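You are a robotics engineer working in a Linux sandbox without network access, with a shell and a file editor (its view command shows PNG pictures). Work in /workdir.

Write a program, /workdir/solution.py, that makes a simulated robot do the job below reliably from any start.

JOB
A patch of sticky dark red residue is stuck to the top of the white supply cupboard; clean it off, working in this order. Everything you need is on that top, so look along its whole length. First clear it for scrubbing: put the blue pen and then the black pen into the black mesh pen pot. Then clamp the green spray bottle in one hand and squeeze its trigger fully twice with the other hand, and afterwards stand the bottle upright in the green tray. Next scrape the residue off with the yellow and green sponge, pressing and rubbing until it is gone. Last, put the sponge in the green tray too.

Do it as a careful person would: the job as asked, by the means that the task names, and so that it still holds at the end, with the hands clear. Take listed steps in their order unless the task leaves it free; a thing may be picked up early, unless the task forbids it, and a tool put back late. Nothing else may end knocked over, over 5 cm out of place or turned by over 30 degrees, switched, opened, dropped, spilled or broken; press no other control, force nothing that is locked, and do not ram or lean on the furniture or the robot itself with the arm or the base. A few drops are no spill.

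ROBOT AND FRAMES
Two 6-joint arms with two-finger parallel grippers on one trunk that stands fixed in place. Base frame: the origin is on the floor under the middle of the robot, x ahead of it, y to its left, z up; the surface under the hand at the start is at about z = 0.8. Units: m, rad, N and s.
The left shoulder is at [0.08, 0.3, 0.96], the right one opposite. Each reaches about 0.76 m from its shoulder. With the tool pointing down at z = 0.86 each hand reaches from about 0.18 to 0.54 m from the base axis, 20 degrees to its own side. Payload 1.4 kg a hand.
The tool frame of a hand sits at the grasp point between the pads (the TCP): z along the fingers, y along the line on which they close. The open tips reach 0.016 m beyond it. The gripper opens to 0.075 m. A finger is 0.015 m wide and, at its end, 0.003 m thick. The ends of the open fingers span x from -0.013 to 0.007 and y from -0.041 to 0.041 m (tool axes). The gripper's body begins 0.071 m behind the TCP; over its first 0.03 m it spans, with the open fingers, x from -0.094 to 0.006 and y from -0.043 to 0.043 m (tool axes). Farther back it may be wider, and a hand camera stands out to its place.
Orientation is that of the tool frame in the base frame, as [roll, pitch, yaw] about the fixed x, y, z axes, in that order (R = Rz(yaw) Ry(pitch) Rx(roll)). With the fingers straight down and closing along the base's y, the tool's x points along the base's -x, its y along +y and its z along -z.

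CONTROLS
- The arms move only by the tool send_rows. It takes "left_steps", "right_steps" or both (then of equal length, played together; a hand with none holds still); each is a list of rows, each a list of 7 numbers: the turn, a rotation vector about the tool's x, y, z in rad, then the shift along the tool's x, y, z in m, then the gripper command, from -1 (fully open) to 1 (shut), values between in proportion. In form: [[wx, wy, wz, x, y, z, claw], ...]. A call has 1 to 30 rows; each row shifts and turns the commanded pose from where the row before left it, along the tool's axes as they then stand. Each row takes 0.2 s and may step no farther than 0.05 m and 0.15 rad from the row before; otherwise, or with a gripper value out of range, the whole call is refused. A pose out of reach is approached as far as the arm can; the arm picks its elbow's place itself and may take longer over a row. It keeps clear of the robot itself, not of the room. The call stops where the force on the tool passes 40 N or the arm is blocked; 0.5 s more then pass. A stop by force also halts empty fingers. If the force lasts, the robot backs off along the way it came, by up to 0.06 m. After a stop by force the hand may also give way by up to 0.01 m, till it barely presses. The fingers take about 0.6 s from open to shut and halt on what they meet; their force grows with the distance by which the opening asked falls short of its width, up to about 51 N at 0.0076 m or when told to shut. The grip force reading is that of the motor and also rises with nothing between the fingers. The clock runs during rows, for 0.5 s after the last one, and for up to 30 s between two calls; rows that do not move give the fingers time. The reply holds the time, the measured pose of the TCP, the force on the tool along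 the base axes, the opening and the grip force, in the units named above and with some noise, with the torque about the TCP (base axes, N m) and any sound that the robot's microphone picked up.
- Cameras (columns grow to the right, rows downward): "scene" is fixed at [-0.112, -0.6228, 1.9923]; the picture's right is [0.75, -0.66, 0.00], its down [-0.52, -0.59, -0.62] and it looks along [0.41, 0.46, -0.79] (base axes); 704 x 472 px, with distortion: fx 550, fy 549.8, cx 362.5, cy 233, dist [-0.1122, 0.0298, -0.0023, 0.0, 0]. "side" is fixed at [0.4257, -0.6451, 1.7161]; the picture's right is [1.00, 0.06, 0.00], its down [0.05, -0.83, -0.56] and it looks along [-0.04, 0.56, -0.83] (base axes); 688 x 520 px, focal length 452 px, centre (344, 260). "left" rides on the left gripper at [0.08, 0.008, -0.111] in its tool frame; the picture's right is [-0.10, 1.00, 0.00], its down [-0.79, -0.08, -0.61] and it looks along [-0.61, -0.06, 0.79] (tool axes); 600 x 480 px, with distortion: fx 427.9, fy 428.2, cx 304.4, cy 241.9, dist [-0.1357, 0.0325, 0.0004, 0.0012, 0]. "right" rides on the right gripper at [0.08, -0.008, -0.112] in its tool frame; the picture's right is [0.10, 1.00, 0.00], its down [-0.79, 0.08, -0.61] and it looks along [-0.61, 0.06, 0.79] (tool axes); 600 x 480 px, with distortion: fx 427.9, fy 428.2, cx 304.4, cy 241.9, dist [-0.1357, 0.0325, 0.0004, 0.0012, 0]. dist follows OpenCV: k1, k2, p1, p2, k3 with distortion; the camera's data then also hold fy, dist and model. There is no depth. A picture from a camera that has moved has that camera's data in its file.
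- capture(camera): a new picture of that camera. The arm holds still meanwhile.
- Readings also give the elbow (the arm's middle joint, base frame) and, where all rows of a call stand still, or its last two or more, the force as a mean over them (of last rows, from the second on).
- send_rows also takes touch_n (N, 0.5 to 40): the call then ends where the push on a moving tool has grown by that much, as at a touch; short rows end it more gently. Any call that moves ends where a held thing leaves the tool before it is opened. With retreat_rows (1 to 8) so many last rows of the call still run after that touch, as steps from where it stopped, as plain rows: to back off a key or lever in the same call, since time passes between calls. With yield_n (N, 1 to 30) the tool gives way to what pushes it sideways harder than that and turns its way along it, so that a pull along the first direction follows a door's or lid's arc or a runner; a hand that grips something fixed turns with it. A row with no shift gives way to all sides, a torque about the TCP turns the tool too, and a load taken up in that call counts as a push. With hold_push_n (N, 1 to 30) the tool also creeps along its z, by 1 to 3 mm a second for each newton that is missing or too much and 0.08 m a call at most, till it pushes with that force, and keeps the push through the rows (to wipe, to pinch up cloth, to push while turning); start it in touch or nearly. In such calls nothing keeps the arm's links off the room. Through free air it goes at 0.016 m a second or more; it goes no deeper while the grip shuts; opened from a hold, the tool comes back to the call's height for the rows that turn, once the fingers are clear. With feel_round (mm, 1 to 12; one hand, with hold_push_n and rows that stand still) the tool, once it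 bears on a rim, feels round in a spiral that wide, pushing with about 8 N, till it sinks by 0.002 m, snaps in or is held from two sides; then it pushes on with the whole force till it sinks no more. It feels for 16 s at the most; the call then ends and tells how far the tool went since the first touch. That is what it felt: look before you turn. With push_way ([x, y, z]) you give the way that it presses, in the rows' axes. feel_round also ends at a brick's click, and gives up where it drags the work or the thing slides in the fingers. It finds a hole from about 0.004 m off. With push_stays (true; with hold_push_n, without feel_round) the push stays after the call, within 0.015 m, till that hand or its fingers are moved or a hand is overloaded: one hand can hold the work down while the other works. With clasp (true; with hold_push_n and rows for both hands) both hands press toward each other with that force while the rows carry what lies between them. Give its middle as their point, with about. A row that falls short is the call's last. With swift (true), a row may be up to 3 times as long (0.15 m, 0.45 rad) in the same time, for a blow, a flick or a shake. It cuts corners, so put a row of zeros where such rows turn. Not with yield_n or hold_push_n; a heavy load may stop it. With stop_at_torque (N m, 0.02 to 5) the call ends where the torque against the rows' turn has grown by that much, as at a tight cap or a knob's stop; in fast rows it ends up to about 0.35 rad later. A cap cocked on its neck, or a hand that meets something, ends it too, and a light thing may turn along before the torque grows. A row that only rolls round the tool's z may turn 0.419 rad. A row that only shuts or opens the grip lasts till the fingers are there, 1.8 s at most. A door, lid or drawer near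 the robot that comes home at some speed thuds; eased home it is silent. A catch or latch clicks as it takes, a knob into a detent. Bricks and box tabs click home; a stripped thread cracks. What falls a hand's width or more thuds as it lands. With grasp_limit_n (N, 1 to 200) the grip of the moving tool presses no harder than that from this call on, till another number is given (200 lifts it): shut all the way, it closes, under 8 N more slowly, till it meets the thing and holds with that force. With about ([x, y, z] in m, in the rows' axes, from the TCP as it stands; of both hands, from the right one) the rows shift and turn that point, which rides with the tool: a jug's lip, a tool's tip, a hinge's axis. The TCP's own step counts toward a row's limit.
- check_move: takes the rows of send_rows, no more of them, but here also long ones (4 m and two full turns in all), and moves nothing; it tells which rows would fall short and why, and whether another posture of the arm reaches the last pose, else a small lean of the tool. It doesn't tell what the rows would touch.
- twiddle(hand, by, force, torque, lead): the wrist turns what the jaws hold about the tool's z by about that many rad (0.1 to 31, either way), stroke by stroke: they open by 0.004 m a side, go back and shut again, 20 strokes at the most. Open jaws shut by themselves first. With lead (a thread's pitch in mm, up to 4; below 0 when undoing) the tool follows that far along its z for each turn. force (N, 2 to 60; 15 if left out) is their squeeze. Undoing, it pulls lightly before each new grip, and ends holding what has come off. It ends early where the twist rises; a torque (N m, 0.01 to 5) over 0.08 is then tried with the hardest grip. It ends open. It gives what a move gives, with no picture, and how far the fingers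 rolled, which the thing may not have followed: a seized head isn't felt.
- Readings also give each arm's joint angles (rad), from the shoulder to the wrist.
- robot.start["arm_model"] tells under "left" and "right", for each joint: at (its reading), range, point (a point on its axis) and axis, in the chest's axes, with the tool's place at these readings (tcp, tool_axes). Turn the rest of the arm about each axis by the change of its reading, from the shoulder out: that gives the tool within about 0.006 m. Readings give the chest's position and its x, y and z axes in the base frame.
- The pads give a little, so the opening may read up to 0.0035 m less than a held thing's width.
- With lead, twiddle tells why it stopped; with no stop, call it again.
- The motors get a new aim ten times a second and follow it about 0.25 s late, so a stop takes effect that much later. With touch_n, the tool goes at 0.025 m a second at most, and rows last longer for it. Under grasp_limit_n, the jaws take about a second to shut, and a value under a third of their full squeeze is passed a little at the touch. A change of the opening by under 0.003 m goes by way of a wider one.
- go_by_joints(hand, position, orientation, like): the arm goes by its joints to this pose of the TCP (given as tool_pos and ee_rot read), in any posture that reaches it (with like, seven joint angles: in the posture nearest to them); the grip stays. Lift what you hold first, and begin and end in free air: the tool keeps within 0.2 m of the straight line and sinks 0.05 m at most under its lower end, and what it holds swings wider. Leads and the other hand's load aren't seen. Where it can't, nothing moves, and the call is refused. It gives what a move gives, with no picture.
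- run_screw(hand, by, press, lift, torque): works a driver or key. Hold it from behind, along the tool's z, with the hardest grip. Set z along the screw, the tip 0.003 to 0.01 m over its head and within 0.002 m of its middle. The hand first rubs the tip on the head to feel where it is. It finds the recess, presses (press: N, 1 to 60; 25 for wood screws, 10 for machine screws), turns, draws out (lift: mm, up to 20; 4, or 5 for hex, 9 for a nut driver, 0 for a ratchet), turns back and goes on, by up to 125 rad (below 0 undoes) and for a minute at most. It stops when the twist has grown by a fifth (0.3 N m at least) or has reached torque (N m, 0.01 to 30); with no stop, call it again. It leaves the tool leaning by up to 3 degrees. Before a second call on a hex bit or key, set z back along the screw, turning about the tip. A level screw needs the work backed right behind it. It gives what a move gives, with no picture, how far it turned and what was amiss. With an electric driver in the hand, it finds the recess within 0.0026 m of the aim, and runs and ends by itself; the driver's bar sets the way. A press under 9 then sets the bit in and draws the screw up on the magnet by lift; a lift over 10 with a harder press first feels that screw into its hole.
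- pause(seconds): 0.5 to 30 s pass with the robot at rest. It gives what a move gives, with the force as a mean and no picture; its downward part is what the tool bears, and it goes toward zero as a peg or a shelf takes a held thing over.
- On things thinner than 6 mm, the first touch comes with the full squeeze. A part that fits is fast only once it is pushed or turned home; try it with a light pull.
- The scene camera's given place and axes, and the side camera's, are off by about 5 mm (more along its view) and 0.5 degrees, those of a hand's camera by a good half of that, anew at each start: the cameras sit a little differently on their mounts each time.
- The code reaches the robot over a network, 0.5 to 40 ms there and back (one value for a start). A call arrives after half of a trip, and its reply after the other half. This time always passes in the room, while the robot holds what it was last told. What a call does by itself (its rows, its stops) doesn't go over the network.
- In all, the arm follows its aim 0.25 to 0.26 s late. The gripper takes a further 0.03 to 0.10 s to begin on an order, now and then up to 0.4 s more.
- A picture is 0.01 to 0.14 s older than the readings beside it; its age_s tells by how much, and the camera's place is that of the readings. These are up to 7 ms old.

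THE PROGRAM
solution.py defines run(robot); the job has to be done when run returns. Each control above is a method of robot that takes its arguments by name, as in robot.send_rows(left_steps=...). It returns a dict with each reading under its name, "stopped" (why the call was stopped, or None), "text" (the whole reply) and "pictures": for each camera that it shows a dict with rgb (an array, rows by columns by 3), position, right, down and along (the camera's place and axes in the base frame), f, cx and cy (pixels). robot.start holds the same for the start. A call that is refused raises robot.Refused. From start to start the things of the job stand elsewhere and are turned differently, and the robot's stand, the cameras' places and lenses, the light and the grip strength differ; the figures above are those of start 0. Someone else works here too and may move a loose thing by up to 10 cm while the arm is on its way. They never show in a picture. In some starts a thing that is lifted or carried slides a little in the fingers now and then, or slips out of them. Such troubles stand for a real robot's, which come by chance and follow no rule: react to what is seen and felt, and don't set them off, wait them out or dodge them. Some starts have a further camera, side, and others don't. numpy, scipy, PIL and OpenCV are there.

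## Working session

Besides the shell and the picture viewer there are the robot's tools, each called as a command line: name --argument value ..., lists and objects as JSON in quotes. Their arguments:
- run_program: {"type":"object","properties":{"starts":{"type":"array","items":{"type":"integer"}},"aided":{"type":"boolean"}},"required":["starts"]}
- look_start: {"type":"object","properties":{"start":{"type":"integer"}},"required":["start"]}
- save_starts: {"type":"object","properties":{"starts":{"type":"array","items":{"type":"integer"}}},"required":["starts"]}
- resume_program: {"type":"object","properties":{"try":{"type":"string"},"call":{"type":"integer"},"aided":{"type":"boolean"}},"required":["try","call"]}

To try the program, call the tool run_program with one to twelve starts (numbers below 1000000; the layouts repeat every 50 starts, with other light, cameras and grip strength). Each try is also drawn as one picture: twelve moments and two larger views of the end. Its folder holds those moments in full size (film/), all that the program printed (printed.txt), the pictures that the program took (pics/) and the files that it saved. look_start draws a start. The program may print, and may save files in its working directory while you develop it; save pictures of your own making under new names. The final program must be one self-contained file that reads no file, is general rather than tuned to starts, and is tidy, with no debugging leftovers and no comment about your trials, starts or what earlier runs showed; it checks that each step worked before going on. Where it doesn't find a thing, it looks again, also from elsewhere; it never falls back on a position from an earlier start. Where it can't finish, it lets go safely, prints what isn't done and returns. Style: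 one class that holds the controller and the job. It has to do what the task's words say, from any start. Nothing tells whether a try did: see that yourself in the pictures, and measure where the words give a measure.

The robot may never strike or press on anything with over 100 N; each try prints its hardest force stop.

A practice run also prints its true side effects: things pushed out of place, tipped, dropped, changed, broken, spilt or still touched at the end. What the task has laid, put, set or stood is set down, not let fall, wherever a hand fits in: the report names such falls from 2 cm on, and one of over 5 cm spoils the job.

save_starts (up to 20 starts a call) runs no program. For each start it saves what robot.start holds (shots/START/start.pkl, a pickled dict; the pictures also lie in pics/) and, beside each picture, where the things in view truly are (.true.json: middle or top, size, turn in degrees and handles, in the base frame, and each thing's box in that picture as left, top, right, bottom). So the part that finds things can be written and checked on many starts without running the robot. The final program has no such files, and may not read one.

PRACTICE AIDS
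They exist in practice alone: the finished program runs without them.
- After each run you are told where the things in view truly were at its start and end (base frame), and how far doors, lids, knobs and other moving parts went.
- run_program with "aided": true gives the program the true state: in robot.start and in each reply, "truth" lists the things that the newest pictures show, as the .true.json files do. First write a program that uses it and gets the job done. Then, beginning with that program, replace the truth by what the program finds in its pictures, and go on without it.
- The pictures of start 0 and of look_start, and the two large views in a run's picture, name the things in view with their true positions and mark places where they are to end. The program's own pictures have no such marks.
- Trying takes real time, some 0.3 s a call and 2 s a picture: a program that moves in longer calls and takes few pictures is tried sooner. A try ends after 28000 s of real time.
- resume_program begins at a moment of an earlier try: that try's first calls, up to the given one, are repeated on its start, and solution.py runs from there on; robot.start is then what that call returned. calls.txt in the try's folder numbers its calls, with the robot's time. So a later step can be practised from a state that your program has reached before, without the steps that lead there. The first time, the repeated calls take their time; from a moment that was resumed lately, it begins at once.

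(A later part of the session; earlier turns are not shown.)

View /workdir/view/a.png

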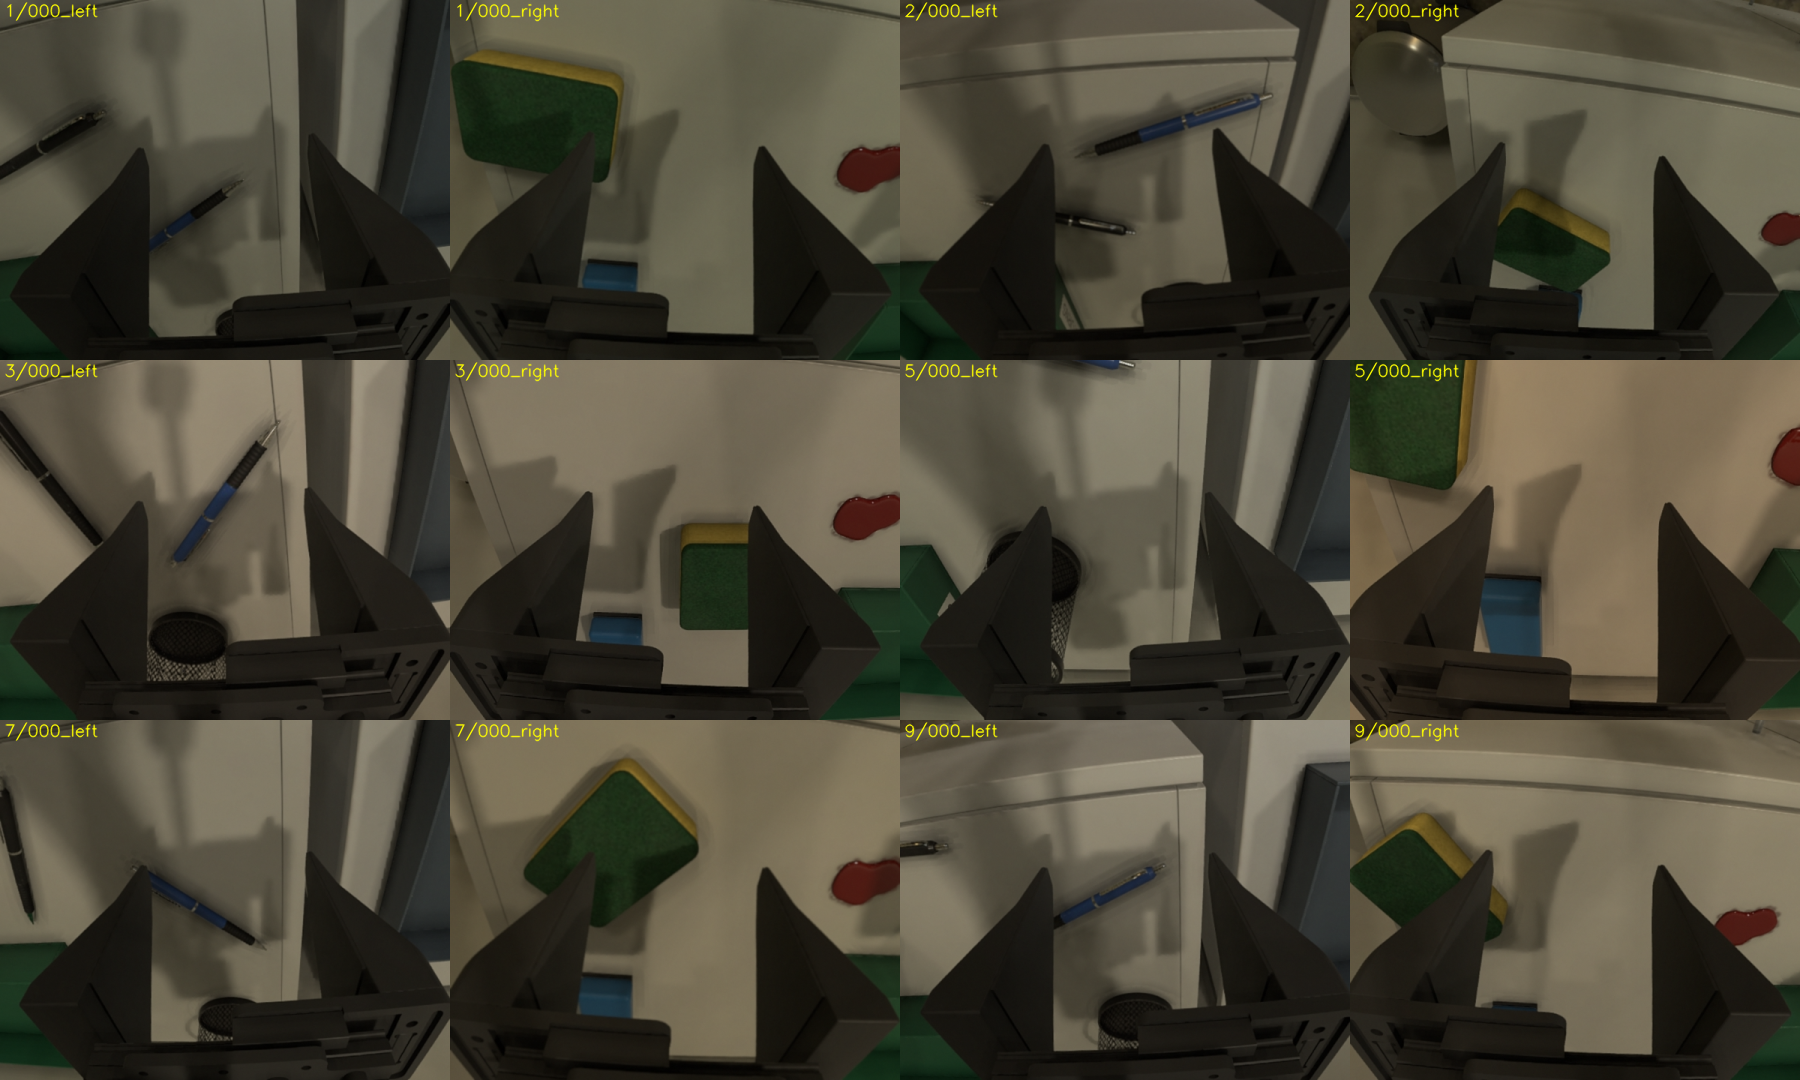

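View /workdir/view/b.png

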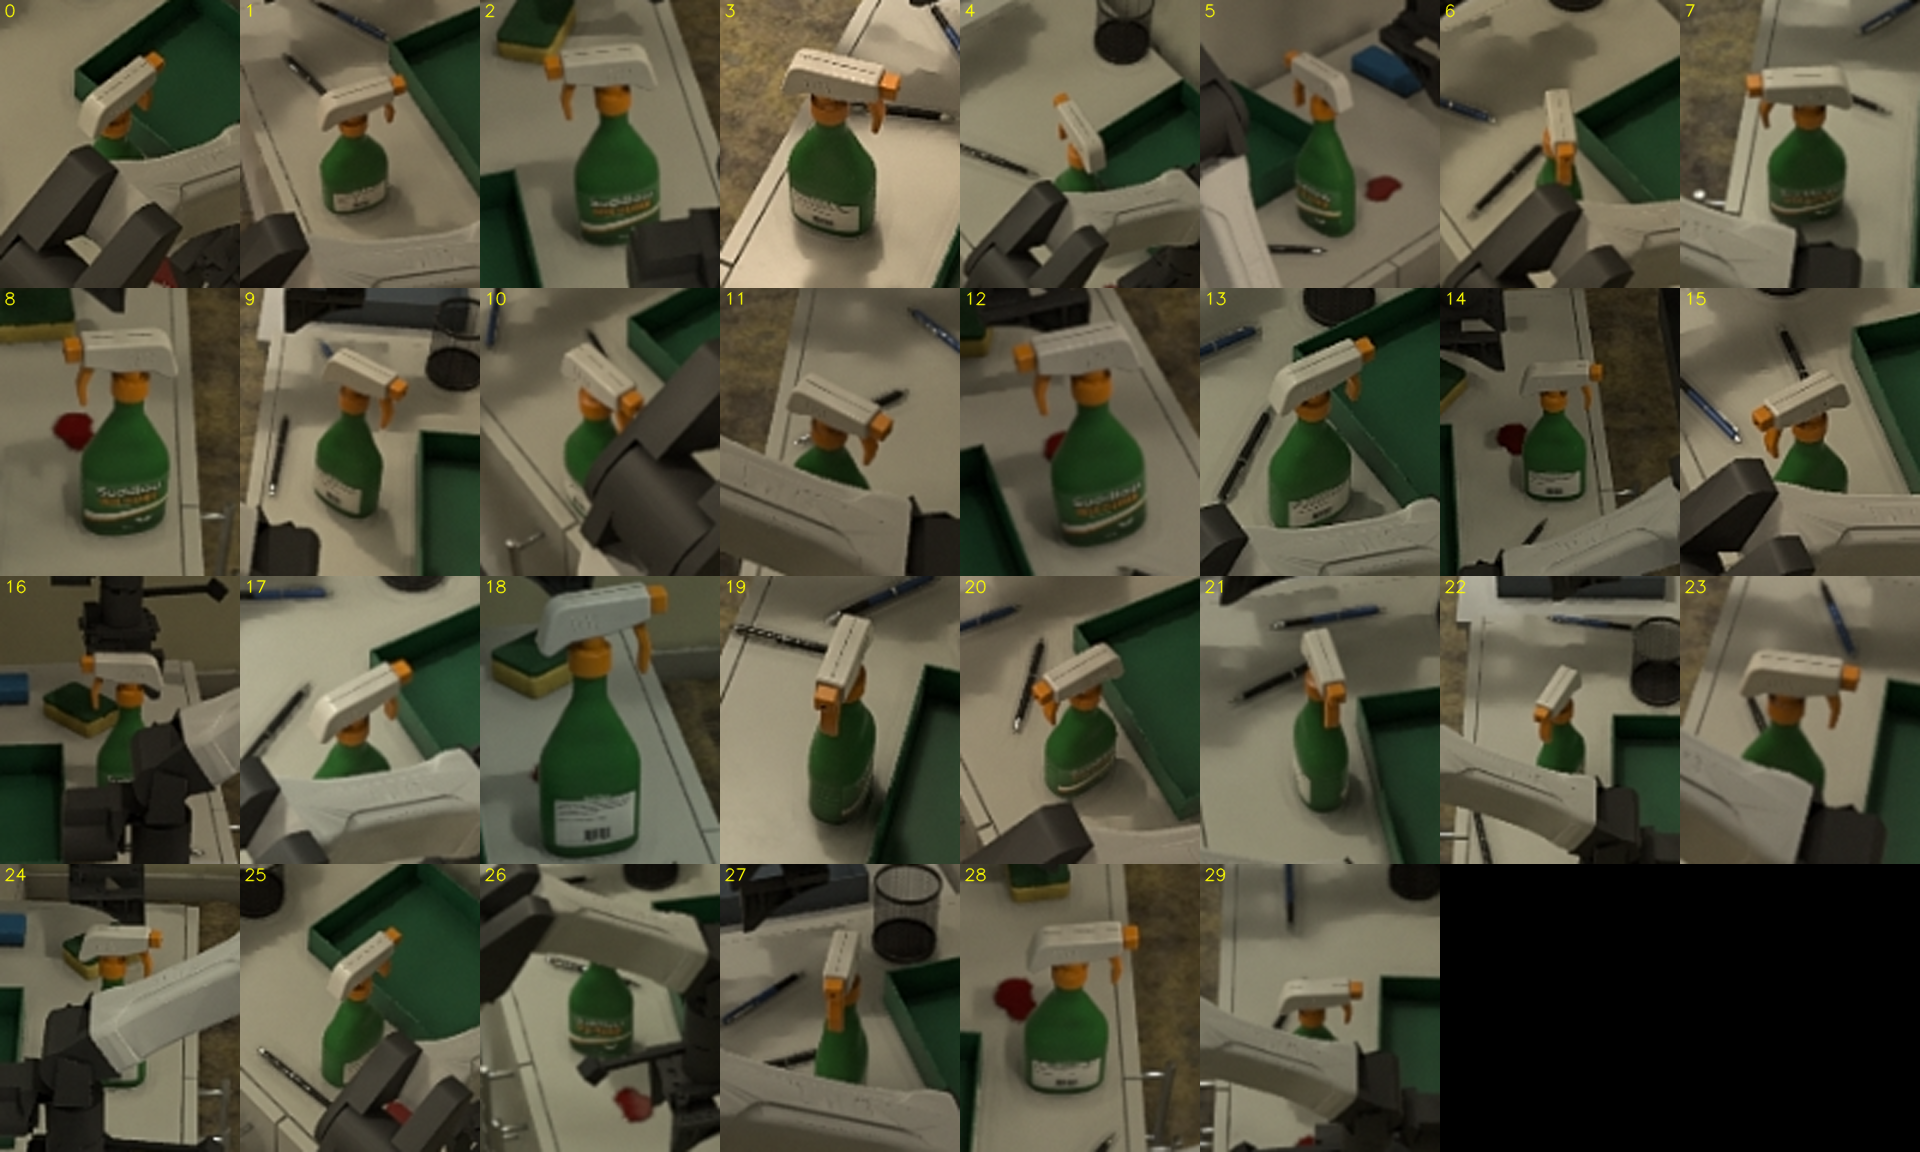

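```bash
cd /workdir; python3 - <<'EOF'
import json,pickle,numpy as np
np.set_printoptions(precision=4,suppress=True,linewidth=200)
for s in range(30):
    t=json.load(open(f'shots/{s}/pics/000_scene.true.json'))['things']
    st=pickle.load(open(f'shots/{s}/start.pkl','rb'))
    d={}
    for x in t: d.setdefault(x['name'],x)
    b=d['small spray bottle']; tr=d.get('small spray bottle trigger')
    sp=d['sponge']; c=np.array(sp['corners'])
    e1=np.linalg.norm((c[1]-c[0])[:2]); e2=np.linalg.norm((c[2]-c[1])[:2])
    pens=[x['size'] for x in t if x['name']=='pen']
    o=''
    if tr:
        a=np.radians(b['yaw']); R=np.array([[np.cos(a),np.sin(a),0],[-np.sin(a),np.cos(a),0],[0,0,1]])
        o=(R@(np.array(tr['handles'][0])-b['centre']), R@(np.array(tr['pivot'])-b['centre']), tr['shut_open'])
    dr=d.get('right supply cupboard door',{}).get('pivot')
    print(s,b['size'],b['foot_top_z'],*o,round(e1,3),round(e2,3),sp['top_z'],pens[0],d['pen pot']['size'],dr, st['pictures']['side']['position'])
EOF
cat > solution.py <<'EOF'
import numpy as np, pickle, time
from scipy.spatial.transform import Rotation as Rot
def run(robot):
    log=[]
    def show(r,tag):
        print('---',tag, list(r.keys()), list((r.get('pictures') or {}).keys()) if isinstance(r,dict) else None)
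        print(r['text'])
    s=robot.start
    print(s.keys())
    print(s.get('truth'))
    up=[[0,0,0,0,0,-0.04,-1]]*4
    t=time.time()
    r=robot.send_rows(left_steps=up,right_steps=up); show(r,'up'); print(time.time()-t)
    z=[[0,0,0,0,0,0,-1]]*2
    for i in range(3):
        t=time.time()
        r=robot.send_rows(left_steps=z,right_steps=z); show(r,'still'); print(time.time()-t)
    t=time.time()
    r=robot.capture(camera='scene'); show(r,'cap'); print(time.time()-t)
    r=robot.check_move(left_steps=[[0,0,0,-0.5,0,0,-1]]); show(r,'check')
    r=robot.pause(seconds=0.5); show(r,'pause')
    t=time.time()
    r=robot.go_by_joints(hand='left',position=[0.25,0.55,1.05],orientation=[3.14,0,-2.3]); show(r,'gbj'); print(time.time()-t)
    r=robot.go_by_joints(hand='right',position=[0.25,-0.55,1.05],orientation=[3.14,0,2.3]); show(r,'gbj')
    r=robot.capture(camera='scene')
    r=robot.capture(camera='side')
    print(r.get('truth'))
    r=robot.send_rows(left_steps=[[0,0,0,0,0,0,1]]); show(r,'shut')
EOF
```

```text
0 [0.099, 0.052, 0.225] [0.8, 1.025] [-0.038  0.     0.063] [-0.027  0.     0.091] [0.0, 20.0] 0.06 0.089 0.832 [0.142, 0.012, 0.01] [0.08, 0.08, 0.098] [0.316, -0.498, 0.54] [ 0.4257 -0.6451  1.7161]
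1 [0.099, 0.052, 0.225] [0.8, 1.025] [-0.0381  0.0003  0.063 ] [-0.0271  0.0001  0.091 ] [0.0, 20.0] 0.059 0.09 0.832 [0.142, 0.012, 0.01] [0.08, 0.08, 0.098] [0.316, -0.448, 0.54] [0.1163 0.068  1.8527]
2 [0.099, 0.052, 0.225] [0.8, 1.025] [-0.038  0.     0.063] [-0.027  0.     0.091] [0.0, 20.0] 0.059 0.09 0.832 [0.142, 0.012, 0.01] [0.08, 0.08, 0.098] [0.366, -0.398, 0.54] [ 0.6415 -0.6497  1.5761]
3 [0.099, 0.052, 0.225] [0.8, 1.025] [-0.0381 -0.      0.063 ] [-0.027   0.0004  0.091 ] [0.0, 20.0] 0.06 0.09 0.832 [0.142, 0.012, 0.01] [0.08, 0.08, 0.098] [0.316, -0.448, 0.54] [0.0655 0.9184 2.2636]
4 [0.099, 0.052, 0.225] [0.8, 1.025] 0.06 0.09 0.832 [0.142, 0.012, 0.01] [0.08, 0.08, 0.098] [0.316, -0.498, 0.54] [ 0.287  -0.5969  1.7189]
5 [0.099, 0.052, 0.225] [0.8, 1.025] [-0.038  0.     0.063] [-0.027  0.     0.091] [0.0, 20.0] 0.09 0.06 0.832 [0.142, 0.012, 0.01] [0.08, 0.08, 0.098] [0.266, -0.448, 0.54] [-0.1659  0.4592  1.4774]
6 [0.099, 0.052, 0.225] [0.8, 1.025] [-0.0371  0.0008  0.063 ] [-0.0259  0.0007  0.091 ] [0.0, 20.0] 0.09 0.06 0.832 [0.142, 0.012, 0.01] [0.08, 0.08, 0.098] [0.316, -0.448, 0.54] [ 0.5604 -0.7467  1.5788]
7 [0.099, 0.052, 0.225] [0.8, 1.025] [-0.0381 -0.0004  0.063 ] [-0.0267  0.      0.091 ] [0.0, 20.0] 0.089 0.059 0.832 [0.142, 0.012, 0.01] [0.08, 0.08, 0.098] [0.316, -0.448, 0.54] [ 0.4634 -1.0408  2.3028]
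8 [0.099, 0.052, 0.225] [0.8, 1.025] [-0.0377  0.0002  0.063 ] [-0.0265  0.0001  0.091 ] [0.0, 20.0] 0.06 0.09 0.832 [0.142, 0.012, 0.01] [0.08, 0.08, 0.098] [0.316, -0.448, 0.54] [ 0.4319 -0.8464  1.9132]
9 [0.099, 0.052, 0.225] [0.8, 1.025] [-0.0374  0.0001  0.063 ] [-0.0266  0.0001  0.091 ] [0.0, 20.0] 0.06 0.09 0.832 [0.142, 0.012, 0.01] [0.08, 0.08, 0.098] [0.366, -0.448, 0.54] [ 0.4515 -1.1917  2.2156]
10 [0.099, 0.052, 0.225] [0.8, 1.025] [-0.0381 -0.      0.063 ] [-0.0271 -0.0006  0.091 ] [0.0, 20.0] 0.089 0.06 0.832 [0.142, 0.012, 0.01] [0.08, 0.08, 0.098] [0.266, -0.448, 0.54] [ 0.5082 -1.1621  2.2114]
11 [0.099, 0.052, 0.225] [0.8, 1.025] [-0.0367 -0.0001  0.063 ] [-0.0255 -0.0002  0.091 ] [0.0, 20.0] 0.06 0.09 0.832 [0.142, 0.012, 0.01] [0.08, 0.08, 0.098] [0.266, -0.498, 0.54] [0.5778 0.424  1.6974]
12 [0.099, 0.052, 0.225] [0.8, 1.025] [-0.038  0.     0.063] [-0.027  0.     0.091] [0.0, 20.0] 0.06 0.089 0.832 [0.142, 0.012, 0.01] [0.08, 0.08, 0.098] [0.316, -0.498, 0.54] [ 0.5394 -0.6922  1.6517]
13 [0.099, 0.052, 0.225] [0.8, 1.025] [-0.0381 -0.0003  0.063 ] [-0.0271 -0.0004  0.091 ] [0.0, 20.0] 0.09 0.059 0.832 [0.142, 0.012, 0.01] [0.08, 0.08, 0.098] [0.366, -0.448, 0.54] [0.6591 0.7072 1.9444]
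14 [0.099, 0.052, 0.225] [0.8, 1.025] [-0.0382  0.      0.063 ] [-0.0272  0.0002  0.091 ] [0.0, 20.0] 0.06 0.09 0.832 [0.142, 0.012, 0.01] [0.08, 0.08, 0.098] [0.266, -0.498, 0.54] [ 0.5747 -0.5679  1.6428]
15 [0.099, 0.052, 0.225] [0.8, 1.025] [-0.0379  0.0005  0.063 ] [-0.0267  0.      0.091 ] [0.0, 20.0] 0.06 0.09 0.832 [0.142, 0.012, 0.01] [0.08, 0.08, 0.098] [0.316, -0.448, 0.54] [-0.4291  0.8964  2.0582]
16 [0.099, 0.052, 0.225] [0.8, 1.025] [-0.038  0.     0.063] [-0.027  0.     0.091] [0.0, 20.0] 0.089 0.059 0.832 [0.142, 0.012, 0.01] [0.08, 0.08, 0.098] [0.316, -0.498, 0.54] [-0.1079  1.5957  2.2366]
17 [0.099, 0.052, 0.225] [0.8, 1.025] [-0.038  0.     0.063] [-0.027  0.     0.091] [0.0, 20.0] 0.09 0.061 0.832 [0.142, 0.012, 0.01] [0.08, 0.08, 0.098] [0.316, -0.498, 0.54] [0.5131 0.4753 1.7025]
18 [0.099, 0.052, 0.225] [0.8, 1.025] [-0.038   0.0007  0.063 ] [-0.027   0.0009  0.091 ] [0.0, 20.0] 0.06 0.089 0.832 [0.142, 0.012, 0.01] [0.08, 0.08, 0.098] [0.316, -0.398, 0.54] [ 0.3287 -0.6124  1.6263]
19 [0.099, 0.052, 0.225] [0.8, 1.025] [-0.038   0.0007  0.063 ] [-0.027   0.0001  0.091 ] [0.0, 20.0] 0.06 0.089 0.832 [0.142, 0.012, 0.01] [0.08, 0.08, 0.098] [0.366, -0.448, 0.54] [ 0.0268 -0.8941  2.2712]
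20 [0.099, 0.052, 0.225] [0.8, 1.025] [-0.0377 -0.0005  0.063 ] [-0.0265 -0.0004  0.091 ] [0.0, 20.0] 0.09 0.06 0.832 [0.142, 0.012, 0.01] [0.08, 0.08, 0.098] [0.266, -0.448, 0.54] [0.1755 0.8242 1.8493]
21 [0.099, 0.052, 0.225] [0.8, 1.025] [-0.038   0.0007  0.063 ] [-0.027   0.0009  0.091 ] [0.0, 20.0] 0.061 0.09 0.832 [0.142, 0.012, 0.01] [0.08, 0.08, 0.098] [0.316, -0.448, 0.54] [-0.1325  0.8249  2.28  ]
22 [0.099, 0.052, 0.225] [0.8, 1.025] [-0.0372 -0.0008  0.063 ] [-0.0264 -0.0002  0.091 ] [0.0, 20.0] 0.089 0.06 0.832 [0.142, 0.012, 0.01] [0.08, 0.08, 0.098] [0.266, -0.498, 0.54] [0.1883 0.4297 1.7155]
23 [0.099, 0.052, 0.225] [0.8, 1.025] [-0.038  0.     0.063] [-0.027  0.     0.091] [0.0, 20.0] 0.06 0.09 0.832 [0.142, 0.012, 0.01] [0.08, 0.08, 0.098] [0.266, -0.448, 0.54] [ 0.5317 -1.1677  2.133 ]
24 [0.099, 0.052, 0.225] [0.8, 1.025] [-0.0382  0.      0.063 ] [-0.0271 -0.0008  0.091 ] [0.0, 20.0] 0.06 0.09 0.832 [0.142, 0.012, 0.01] [0.08, 0.08, 0.098] [0.316, -0.448, 0.54] [-0.2867 -0.8056  1.5954]
25 [0.099, 0.052, 0.225] [0.8, 1.025] [-0.038  0.     0.063] [-0.027  0.     0.091] [0.0, 20.0] 0.089 0.06 0.832 [0.142, 0.012, 0.01] [0.08, 0.08, 0.098] [0.316, -0.448, 0.54] [-0.4052  0.824   2.0565]
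26 [0.099, 0.052, 0.225] [0.8, 1.025] 0.09 0.059 0.832 [0.142, 0.012, 0.01] [0.08, 0.08, 0.098] [0.266, -0.498, 0.54] [-0.7236 -1.5651  2.0713]
27 [0.099, 0.052, 0.225] [0.8, 1.025] [-0.0376  0.0001  0.063 ] [-0.0264 -0.0002  0.091 ] [0.0, 20.0] 0.06 0.089 0.832 [0.142, 0.012, 0.01] [0.08, 0.08, 0.098] [0.316, -0.448, 0.54] [0.0513 0.7597 1.8206]
28 [0.099, 0.052, 0.225] [0.8, 1.025] [-0.038  -0.0003  0.063 ] [-0.027  -0.0005  0.091 ] [0.0, 20.0] 0.09 0.06 0.832 [0.142, 0.012, 0.01] [0.08, 0.08, 0.098] [0.316, -0.448, 0.54] [ 0.4361 -0.5564  1.7261]
29 [0.099, 0.052, 0.225] [0.8, 1.025] [-0.038  0.     0.063] [-0.027  0.     0.091] [0.0, 20.0] 0.059 0.09 0.832 [0.142, 0.012, 0.01] [0.08, 0.08, 0.098] [0.266, -0.498, 0.54] [ 0.0254 -0.4322  1.7239]
```

run_program --starts '[0]' --aided true

```text
start 0: the program crashed; ended at 5 s after 8 calls; force stops 0; side effects: none; picture: runs/003_start0/film.png
truly, at the start (base frame, m): pen middle [0.406, 0.206, 0.805], turned 28.0 degrees; pen pot middle [0.664, 0.173, 0.849], turned 0.0 degrees; pen middle [0.372, 0.027, 0.805], turned 56.0 degrees; small spray bottle middle [0.448, -0.1, 0.912], turned -180.0 degrees; small spray bottle trigger middle [0.479, -0.1, 0.98], turned to -0.0 degrees (shut 0.0, open 20.0); returns tray top [0.624, -0.085, 0.803], turned 2.0 degrees; sponge middle [0.427, -0.447, 0.816]; returns tray middle [0.624, -0.085, 0.825], turned -178.0 degrees; packed tray middle [0.476, 0.5, 0.755], turned -90.0 degrees; whiteboard wiper middle [0.62, -0.4, 0.814], turned -180.0 degrees; right supply cupboard door middle [0.325, -0.299, 0.541], turned to 0.0 degrees (shut 0.0, open 108.0); left supply cupboard door middle [0.325, 0.099, 0.541], turned to 0.0 degrees (shut 0.0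, open 108.0)
truly, at the end (base frame, m): pen middle [0.406, 0.206, 0.805], turned 28.0 degrees; pen pot middle [0.664, 0.173, 0.849], turned 0.0 degrees; pen middle [0.372, 0.027, 0.805], turned 56.0 degrees; small spray bottle middle [0.448, -0.1, 0.912], turned -180.0 degrees; small spray bottle trigger middle [0.479, -0.1, 0.98], turned to -0.0 degrees (shut 0.0, open 20.0); returns tray top [0.624, -0.085, 0.803], turned 2.0 degrees; sponge middle [0.427, -0.447, 0.816]; returns tray middle [0.624, -0.085, 0.825], turned -178.0 degrees; whiteboard wiper middle [0.62, -0.4, 0.814], turned -180.0 degrees; packed tray middle [0.476, 0.5, 0.755], turned -90.0 degrees
truly, parts that move: small spray bottle trigger turns from 0 (shut) to 20 (open) degrees: -0 at the start, -0 to -0 on the way, -0 at the end; right supply cupboard door turns from 0 (shut) to 108 (open) degrees: 0 at the start, 0 to 0 on the way, 0 at the end; left supply cupboard door turns from 0 (shut) to 108 (open) degrees: 0 at the start, 0 to 0 on the way, 0 at the end
.173, 1.531, 1.578, -0.005]
right_elbow: [0.1956, -0.2999, 1.2005]
left joints allow a turn about the tool's z of: [2.094, -2.094]
right joints allow a turn about the tool's z of: [2.094, -2.094]
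chest position: [0.0001, 0.0, 0.96]
chest axes: [[1.0, 0.0, 0.0], [0.0, 1.0, 0.0], [0.0, 0.0, 1.0]]
1.0812227725982666
--- cap ['stopped', 'text', 'taken', 'truth', 'pictures'] ['scene']
taken
1.6834042072296143
--- check ['stopped', 'text', 'left hand would fall short', 'truth', 'pictures'] []
left hand would fall short: row 1 (row 1: joint 4 at its end (1 is at the shoulder); short by 0.496 m and 0.0 rad; no clear posture reaches the last pose from here)
--- pause ['stopped', 'text', 'time', 'left_tool_pos', 'left_ee_rot', 'left_ft_force', 'left_mean force', 'left_torque', 'left_opening', 'left_grasp_force', 'left_joint angles', 'left_elbow', 'right_tool_pos', 'right_ee_rot', 'right_ft_force', 'right_mean force', 'right_torque', 'right_opening', 'right_grasp_force', 'right_joint angles', 'right_elbow', 'chest position', 'chest axes', 'truth', 'pictures'] []
time: 5.2
left_tool_pos: [0.3956, 0.3001, 1.0115]
left_ee_rot: [3.133, 0.008, 3.133]
left_ft_force: [-4.5, 0.1, -2.0]
left_mean force: [-4.17, 0.17, -2.13]
left_torque: [0.02, -0.05, 0.01]
left_opening: 0.0751
left_grasp_force: 0.0
left_joint angles: [0.003, 0.433, 0.0, 1.168, 1.532, 1.578, -0.005]
left_elbow: [0.1933, 0.2992, 1.2012]
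right_tool_pos: [0.396, -0.2985, 1.0053]
right_ee_rot: [-3.134, -0.012, -3.127]
right_ft_force: [-2.7, -0.2, -1.3]
right_mean force: [-2.88, -0.28, -1.61]
right_torque: [0.01, -0.05, 0.0]
right_opening: 0.075
right_grasp_force: 0.1
right_joint angles: [0.009, 0.45, 0.0, 1.173, 1.531, 1.578, -0.005]
right_elbow: [0.1956, -0.2999, 1.2005]
chest position: [0.0001, 0.0, 0.96]
chest axes: [[1.0, 0.0, 0.0], [0.0, 1.0, 0.0], [0.0, 0.0, 1.0]]
Traceback (most recent call last):
  File "solution.py", line 23, in run
    r=robot.go_by_joints(hand='left',position=[0.25,0.55,1.05],orientation=[3.14,0,-2.3]); show(r,'gbj'); print(time.time()-t)
Refused: it found no way there; nothing moved
```

```bash
cd /workdir; ls -R runs | head -60; cat runs/003_start0/calls.txt; cut -c1-600 runs/003_start0/printed.txt | head -90
```

```text
runs:
003_start0

runs/003_start0:
calls.txt
film
film.png
pics
printed.txt
solution.py

runs/003_start0/film:
00_0s.png
01_0s.png
02_0s.png
03_4s.png
04_4s.png
05_4s.png
06_4s.png
07_4s.png
08_4s.png
09_5s.png
10_5s.png
11_5s.png

runs/003_start0/pics:
000_left.json
000_left.png
000_right.json
000_right.png
000_scene.json
000_scene.png
000_side.json
000_side.png
005_scene.json
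005_scene.png
1 1.4 s send_rows
2 2.3 s send_rows
3 3.2 s send_rows
4 4.2 s send_rows
5 4.2 s capture
6 4.2 s check_move
7 5.2 s pause
dict_keys(['stopped', 'text', 'time', 'left_tool_pos', 'left_ee_rot', 'left_ft_force', 'left_torque', 'left_opening', 'left_grasp_force', 'left_joint angles', 'left_elbow', 'right_tool_pos', 'right_ee_rot', 'right_ft_force', 'right_torque', 'right_opening', 'right_grasp_force', 'right_joint angles', 'right_elbow', 'chest position', 'chest axes', 'truth', 'pictures', 'arm_model'])
[{'name': 'pen', 'centre': [0.406, 0.206, 0.805], 'size': [0.142, 0.012, 0.01], 'yaw': 28.0, 'tilt': 0, 'foot_top_z': [0.8, 0.81]}, {'name': 'pen pot', 'centre': [0.664, 0.173, 0.849], 'size': [0.08, 0.08, 0.098], 'yaw': 0.0, 'tilt': 0, 'foot_top_z': [0.8, 0.898]}, {'name': 'pen', 'centre': [0.372, 0.027, 0.805], 'size': [0.142, 0.012, 0.01], 'yaw': 56.0, 'tilt': 0, 'foot_top_z': [0.8, 0.81]}, {'name': 'small spray bottle', 'centre': [0.448, -0.1, 0.912], 'size': [0.099, 0.052, 0.225], 'yaw': -180.0, 'tilt': 0, 'foot_top_z': [0.8, 1.025]}, {'name': 'small spray bottle trigger', 'centre': [0.47
--- up ['stopped', 'text', 'time', 'left_tool_pos', 'left_ee_rot', 'left_ft_force', 'left_torque', 'left_opening', 'left_grasp_force', 'left_joint angles', 'left_elbow', 'left hand out of reach, approached as far as the arm can', 'right_tool_pos', 'right_ee_rot', 'right_ft_force', 'right_torque', 'right_opening', 'right_grasp_force', 'right_joint angles', 'right_elbow', 'right hand out of reach, approached as far as the arm can', "left joints allow a turn about the tool's z of", "right joints allow a turn about the tool's z of", 'chest position', 'chest axes', 'truth', 'pictures'] []
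time: 1.4
left_tool_pos: [0.3953, 0.3, 1.0115]
left_ee_rot: [3.133, 0.007, 3.131]
left_ft_force: [-1.2, -0.2, -0.5]
left_torque: [-0.01, -0.01, 0.02]
left_opening: 0.0751
left_grasp_force: 0.0
left_joint angles: [0.005, 0.433, 0.0, 1.168, 1.532, 1.58, -0.005]
left_elbow: [0.1933, 0.2992, 1.2012]
left hand out of reach, approached as far as the arm can: row 4 (row 4: joint 4 at its end (1 is at the shoulder); short by 0.034 m and 0.0 rad)
right_tool_pos: [0.3959, -0.2984, 1.0052]
right_ee_rot: [-3.134, -0.012, -3.127]
right_ft_force: [-5.3, 0.0, -2.4]
right_torque: [0.02, -0.04, 0.09]
right_opening: 0.075
right_grasp_force: 0.1
right_joint angles: [0.009, 0.45, 0.0, 1.173, 1.531, 1.578, -0.005]
right_elbow: [0.1956, -0.2999, 1.2005]
right hand out of reach, approached as far as the arm can: row 4 (row 4: joint 4 at its end (1 is at the shoulder); short by 0.038 m and 0.0 rad)
left joints allow a turn about the tool's z of: [2.094, -2.094]
right joints allow a turn about the tool's z of: [2.094, -2.094]
chest position: [0.0001, 0.0, 0.96]
chest axes: [[1.0, 0.0, 0.0], [0.0, 1.0, 0.0], [0.0, 0.0, 1.0]]
2.1999454498291016
--- still ['stopped', 'text', 'time', 'left_tool_pos', 'left_ee_rot', 'left_ft_force', 'left_mean force', 'left_torque', 'left_opening', 'left_grasp_force', 'left_joint angles', 'left_elbow', 'right_tool_pos', 'right_ee_rot', 'right_ft_force', 'right_mean force', 'right_torque', 'right_opening', 'right_grasp_force', 'right_joint angles', 'right_elbow', "left joints allow a turn about the tool's z of", "right joints allow a turn about the tool's z of", 'chest position', 'chest axes', 'truth', 'pictures'] []
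time: 2.3
left_tool_pos: [0.3956, 0.3001, 1.0114]
left_ee_rot: [3.133, 0.008, 3.133]
left_ft_force: [-3.9, -0.7, -3.0]
left_mean force: [-4.01, 0.27, -1.84]
left_torque: [0.02, -0.05, 0.01]
left_opening: 0.0751
left_grasp_force: 0.0
left_joint angles: [0.003, 0.433, 0.0, 1.168, 1.532, 1.58, -0.005]
left_elbow: [0.1933, 0.2992, 1.2012]
right_tool_pos: [0.3959, -0.2985, 1.0052]
right_ee_rot: [-3.134, -0.012, -3.127]
right_ft_force: [-2.7, 0.2, -2.5]
right_mean force: [-3.15, -0.66, -2.15]
right_torque: [-0.02, -0.01, 0.0]
right_opening: 0.075
right_grasp_force: 0.1
right_joint angles: [0.009, 0.45, 0.0, 1.173, 1.531, 1.578, -0.005]
right_elbow: [0.1956, -0.2999, 1.2005]
left joints allow a turn about the tool's z of: [2.094, -2.094]
right joints allow a turn about the tool's z of: [2.094, -2.094]
chest position: [0.0001, 0.0, 0.96]
chest axes: [[1.0, 0.0, 0.0], [0.0, 1.0, 0.0], [0.0, 0.0, 1.0]]
1.3317253589630127
--- still ['stopped', 'text', 'time', 'left_tool_pos', 'left_ee_rot', 'left_ft_force', 'left_mean force', 'left_torque', 'left_opening', 'left_grasp_force', 'left_joint angles', 'left_elbow', 'right_tool_pos', 'right_ee_rot', 'right_ft_force', 'right_mean force', 'right_torque', 'right_opening', 'right_grasp_force', 'right_joint angles', 'right_elbow', "left joints allow a turn about the tool's z of", "right joints allow a turn about the tool's z of", 'chest position', 'chest axes', 'truth', 'pictures'] []
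time: 3.2
left_tool_pos: [0.3956, 0.3001, 1.0114]
left_ee_rot: [3.133, 0.008, 3.133]
left_ft_force: [-2.7, 0.3, -1.9]
left_mean force: [-4.47, 0.16, -2.43]
left_torque: [-0.01, 0.01, -0.04]
left_opening: 0.0751
left_grasp_force: 0.1
left_joint angles: [0.003, 0.433, 0.0, 1.168, 1.532, 1.58, -0.005]
left_elbow: [0.1933, 0.2992, 1.2012]
right_tool_pos: [0.396, -0.2985, 1.0053]
right_ee_rot: [-3.134, -0.012, -3.127]
right_ft_force: [-3.3, -0.3, -2.2]
right_mean force: [-2.56, -0.55, -2.0]
right_torque: [0.01, -0.04, 0.05]
right_opening: 0.075
right_grasp_force: 0.1
right_joint angles: [0.009, 0.45, 0.0, 1.173, 1.531, 1.578, -0.005]
right_elbow: [0.1956, -0.2999, 1.2005]
left joints allow a turn about the tool's z of: [2.094, -2.094]
right joints allow a turn about the tool's z of: [2.094, -2.094]
chest position: [0.0001, 0.0, 0.96]
chest axes: [[1.0, 0.0, 0.0], [0.0, 1.0, 0.0], [0.0, 0.0, 1.0]]
1.1847074031829834
--- still ['stopped', 'text', 'time', 'left_tool_pos', 'left_ee_rot', 'left_ft_force', 'left_mean force', 'left_torque', 'left_opening', 'left_grasp_force', 'left_joint angles', 'left_elbow', 'right_tool_pos', 'right_ee_rot', 'right_ft_force', 'right_mean force', 'right_torque', 'right_opening', 'right_grasp_force', 'right_joint angles', 'right_elbow', "left joints allow a turn about the tool's z of", "right joints allow a turn about the tool's z of", 'chest position', 'chest axes', 'truth', 'pictures'] []
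time: 4.2
left_tool_pos: [0.3956, 0.3001, 1.0115]
left_ee_rot: [3.133, 0.008, 3.133]
left_ft_force: [-3.8, 1.3, -1.7]
left_mean force: [-4.46, 0.55, -2.1]
left_torque: [0.02, -0.04, -0.01]
left_opening: 0.0751
left_grasp_force: 0.0
left_joint angles: [0.003, 0.433, 0.0, 1.168, 1.532, 1.58, -0.005]
left_elbow: [0.1933, 0.2992, 1.2012]
right_tool_pos: [0.396, -0.2985, 1.0053]
right_ee_rot: [-3.134, -0.012, -3.127]
```

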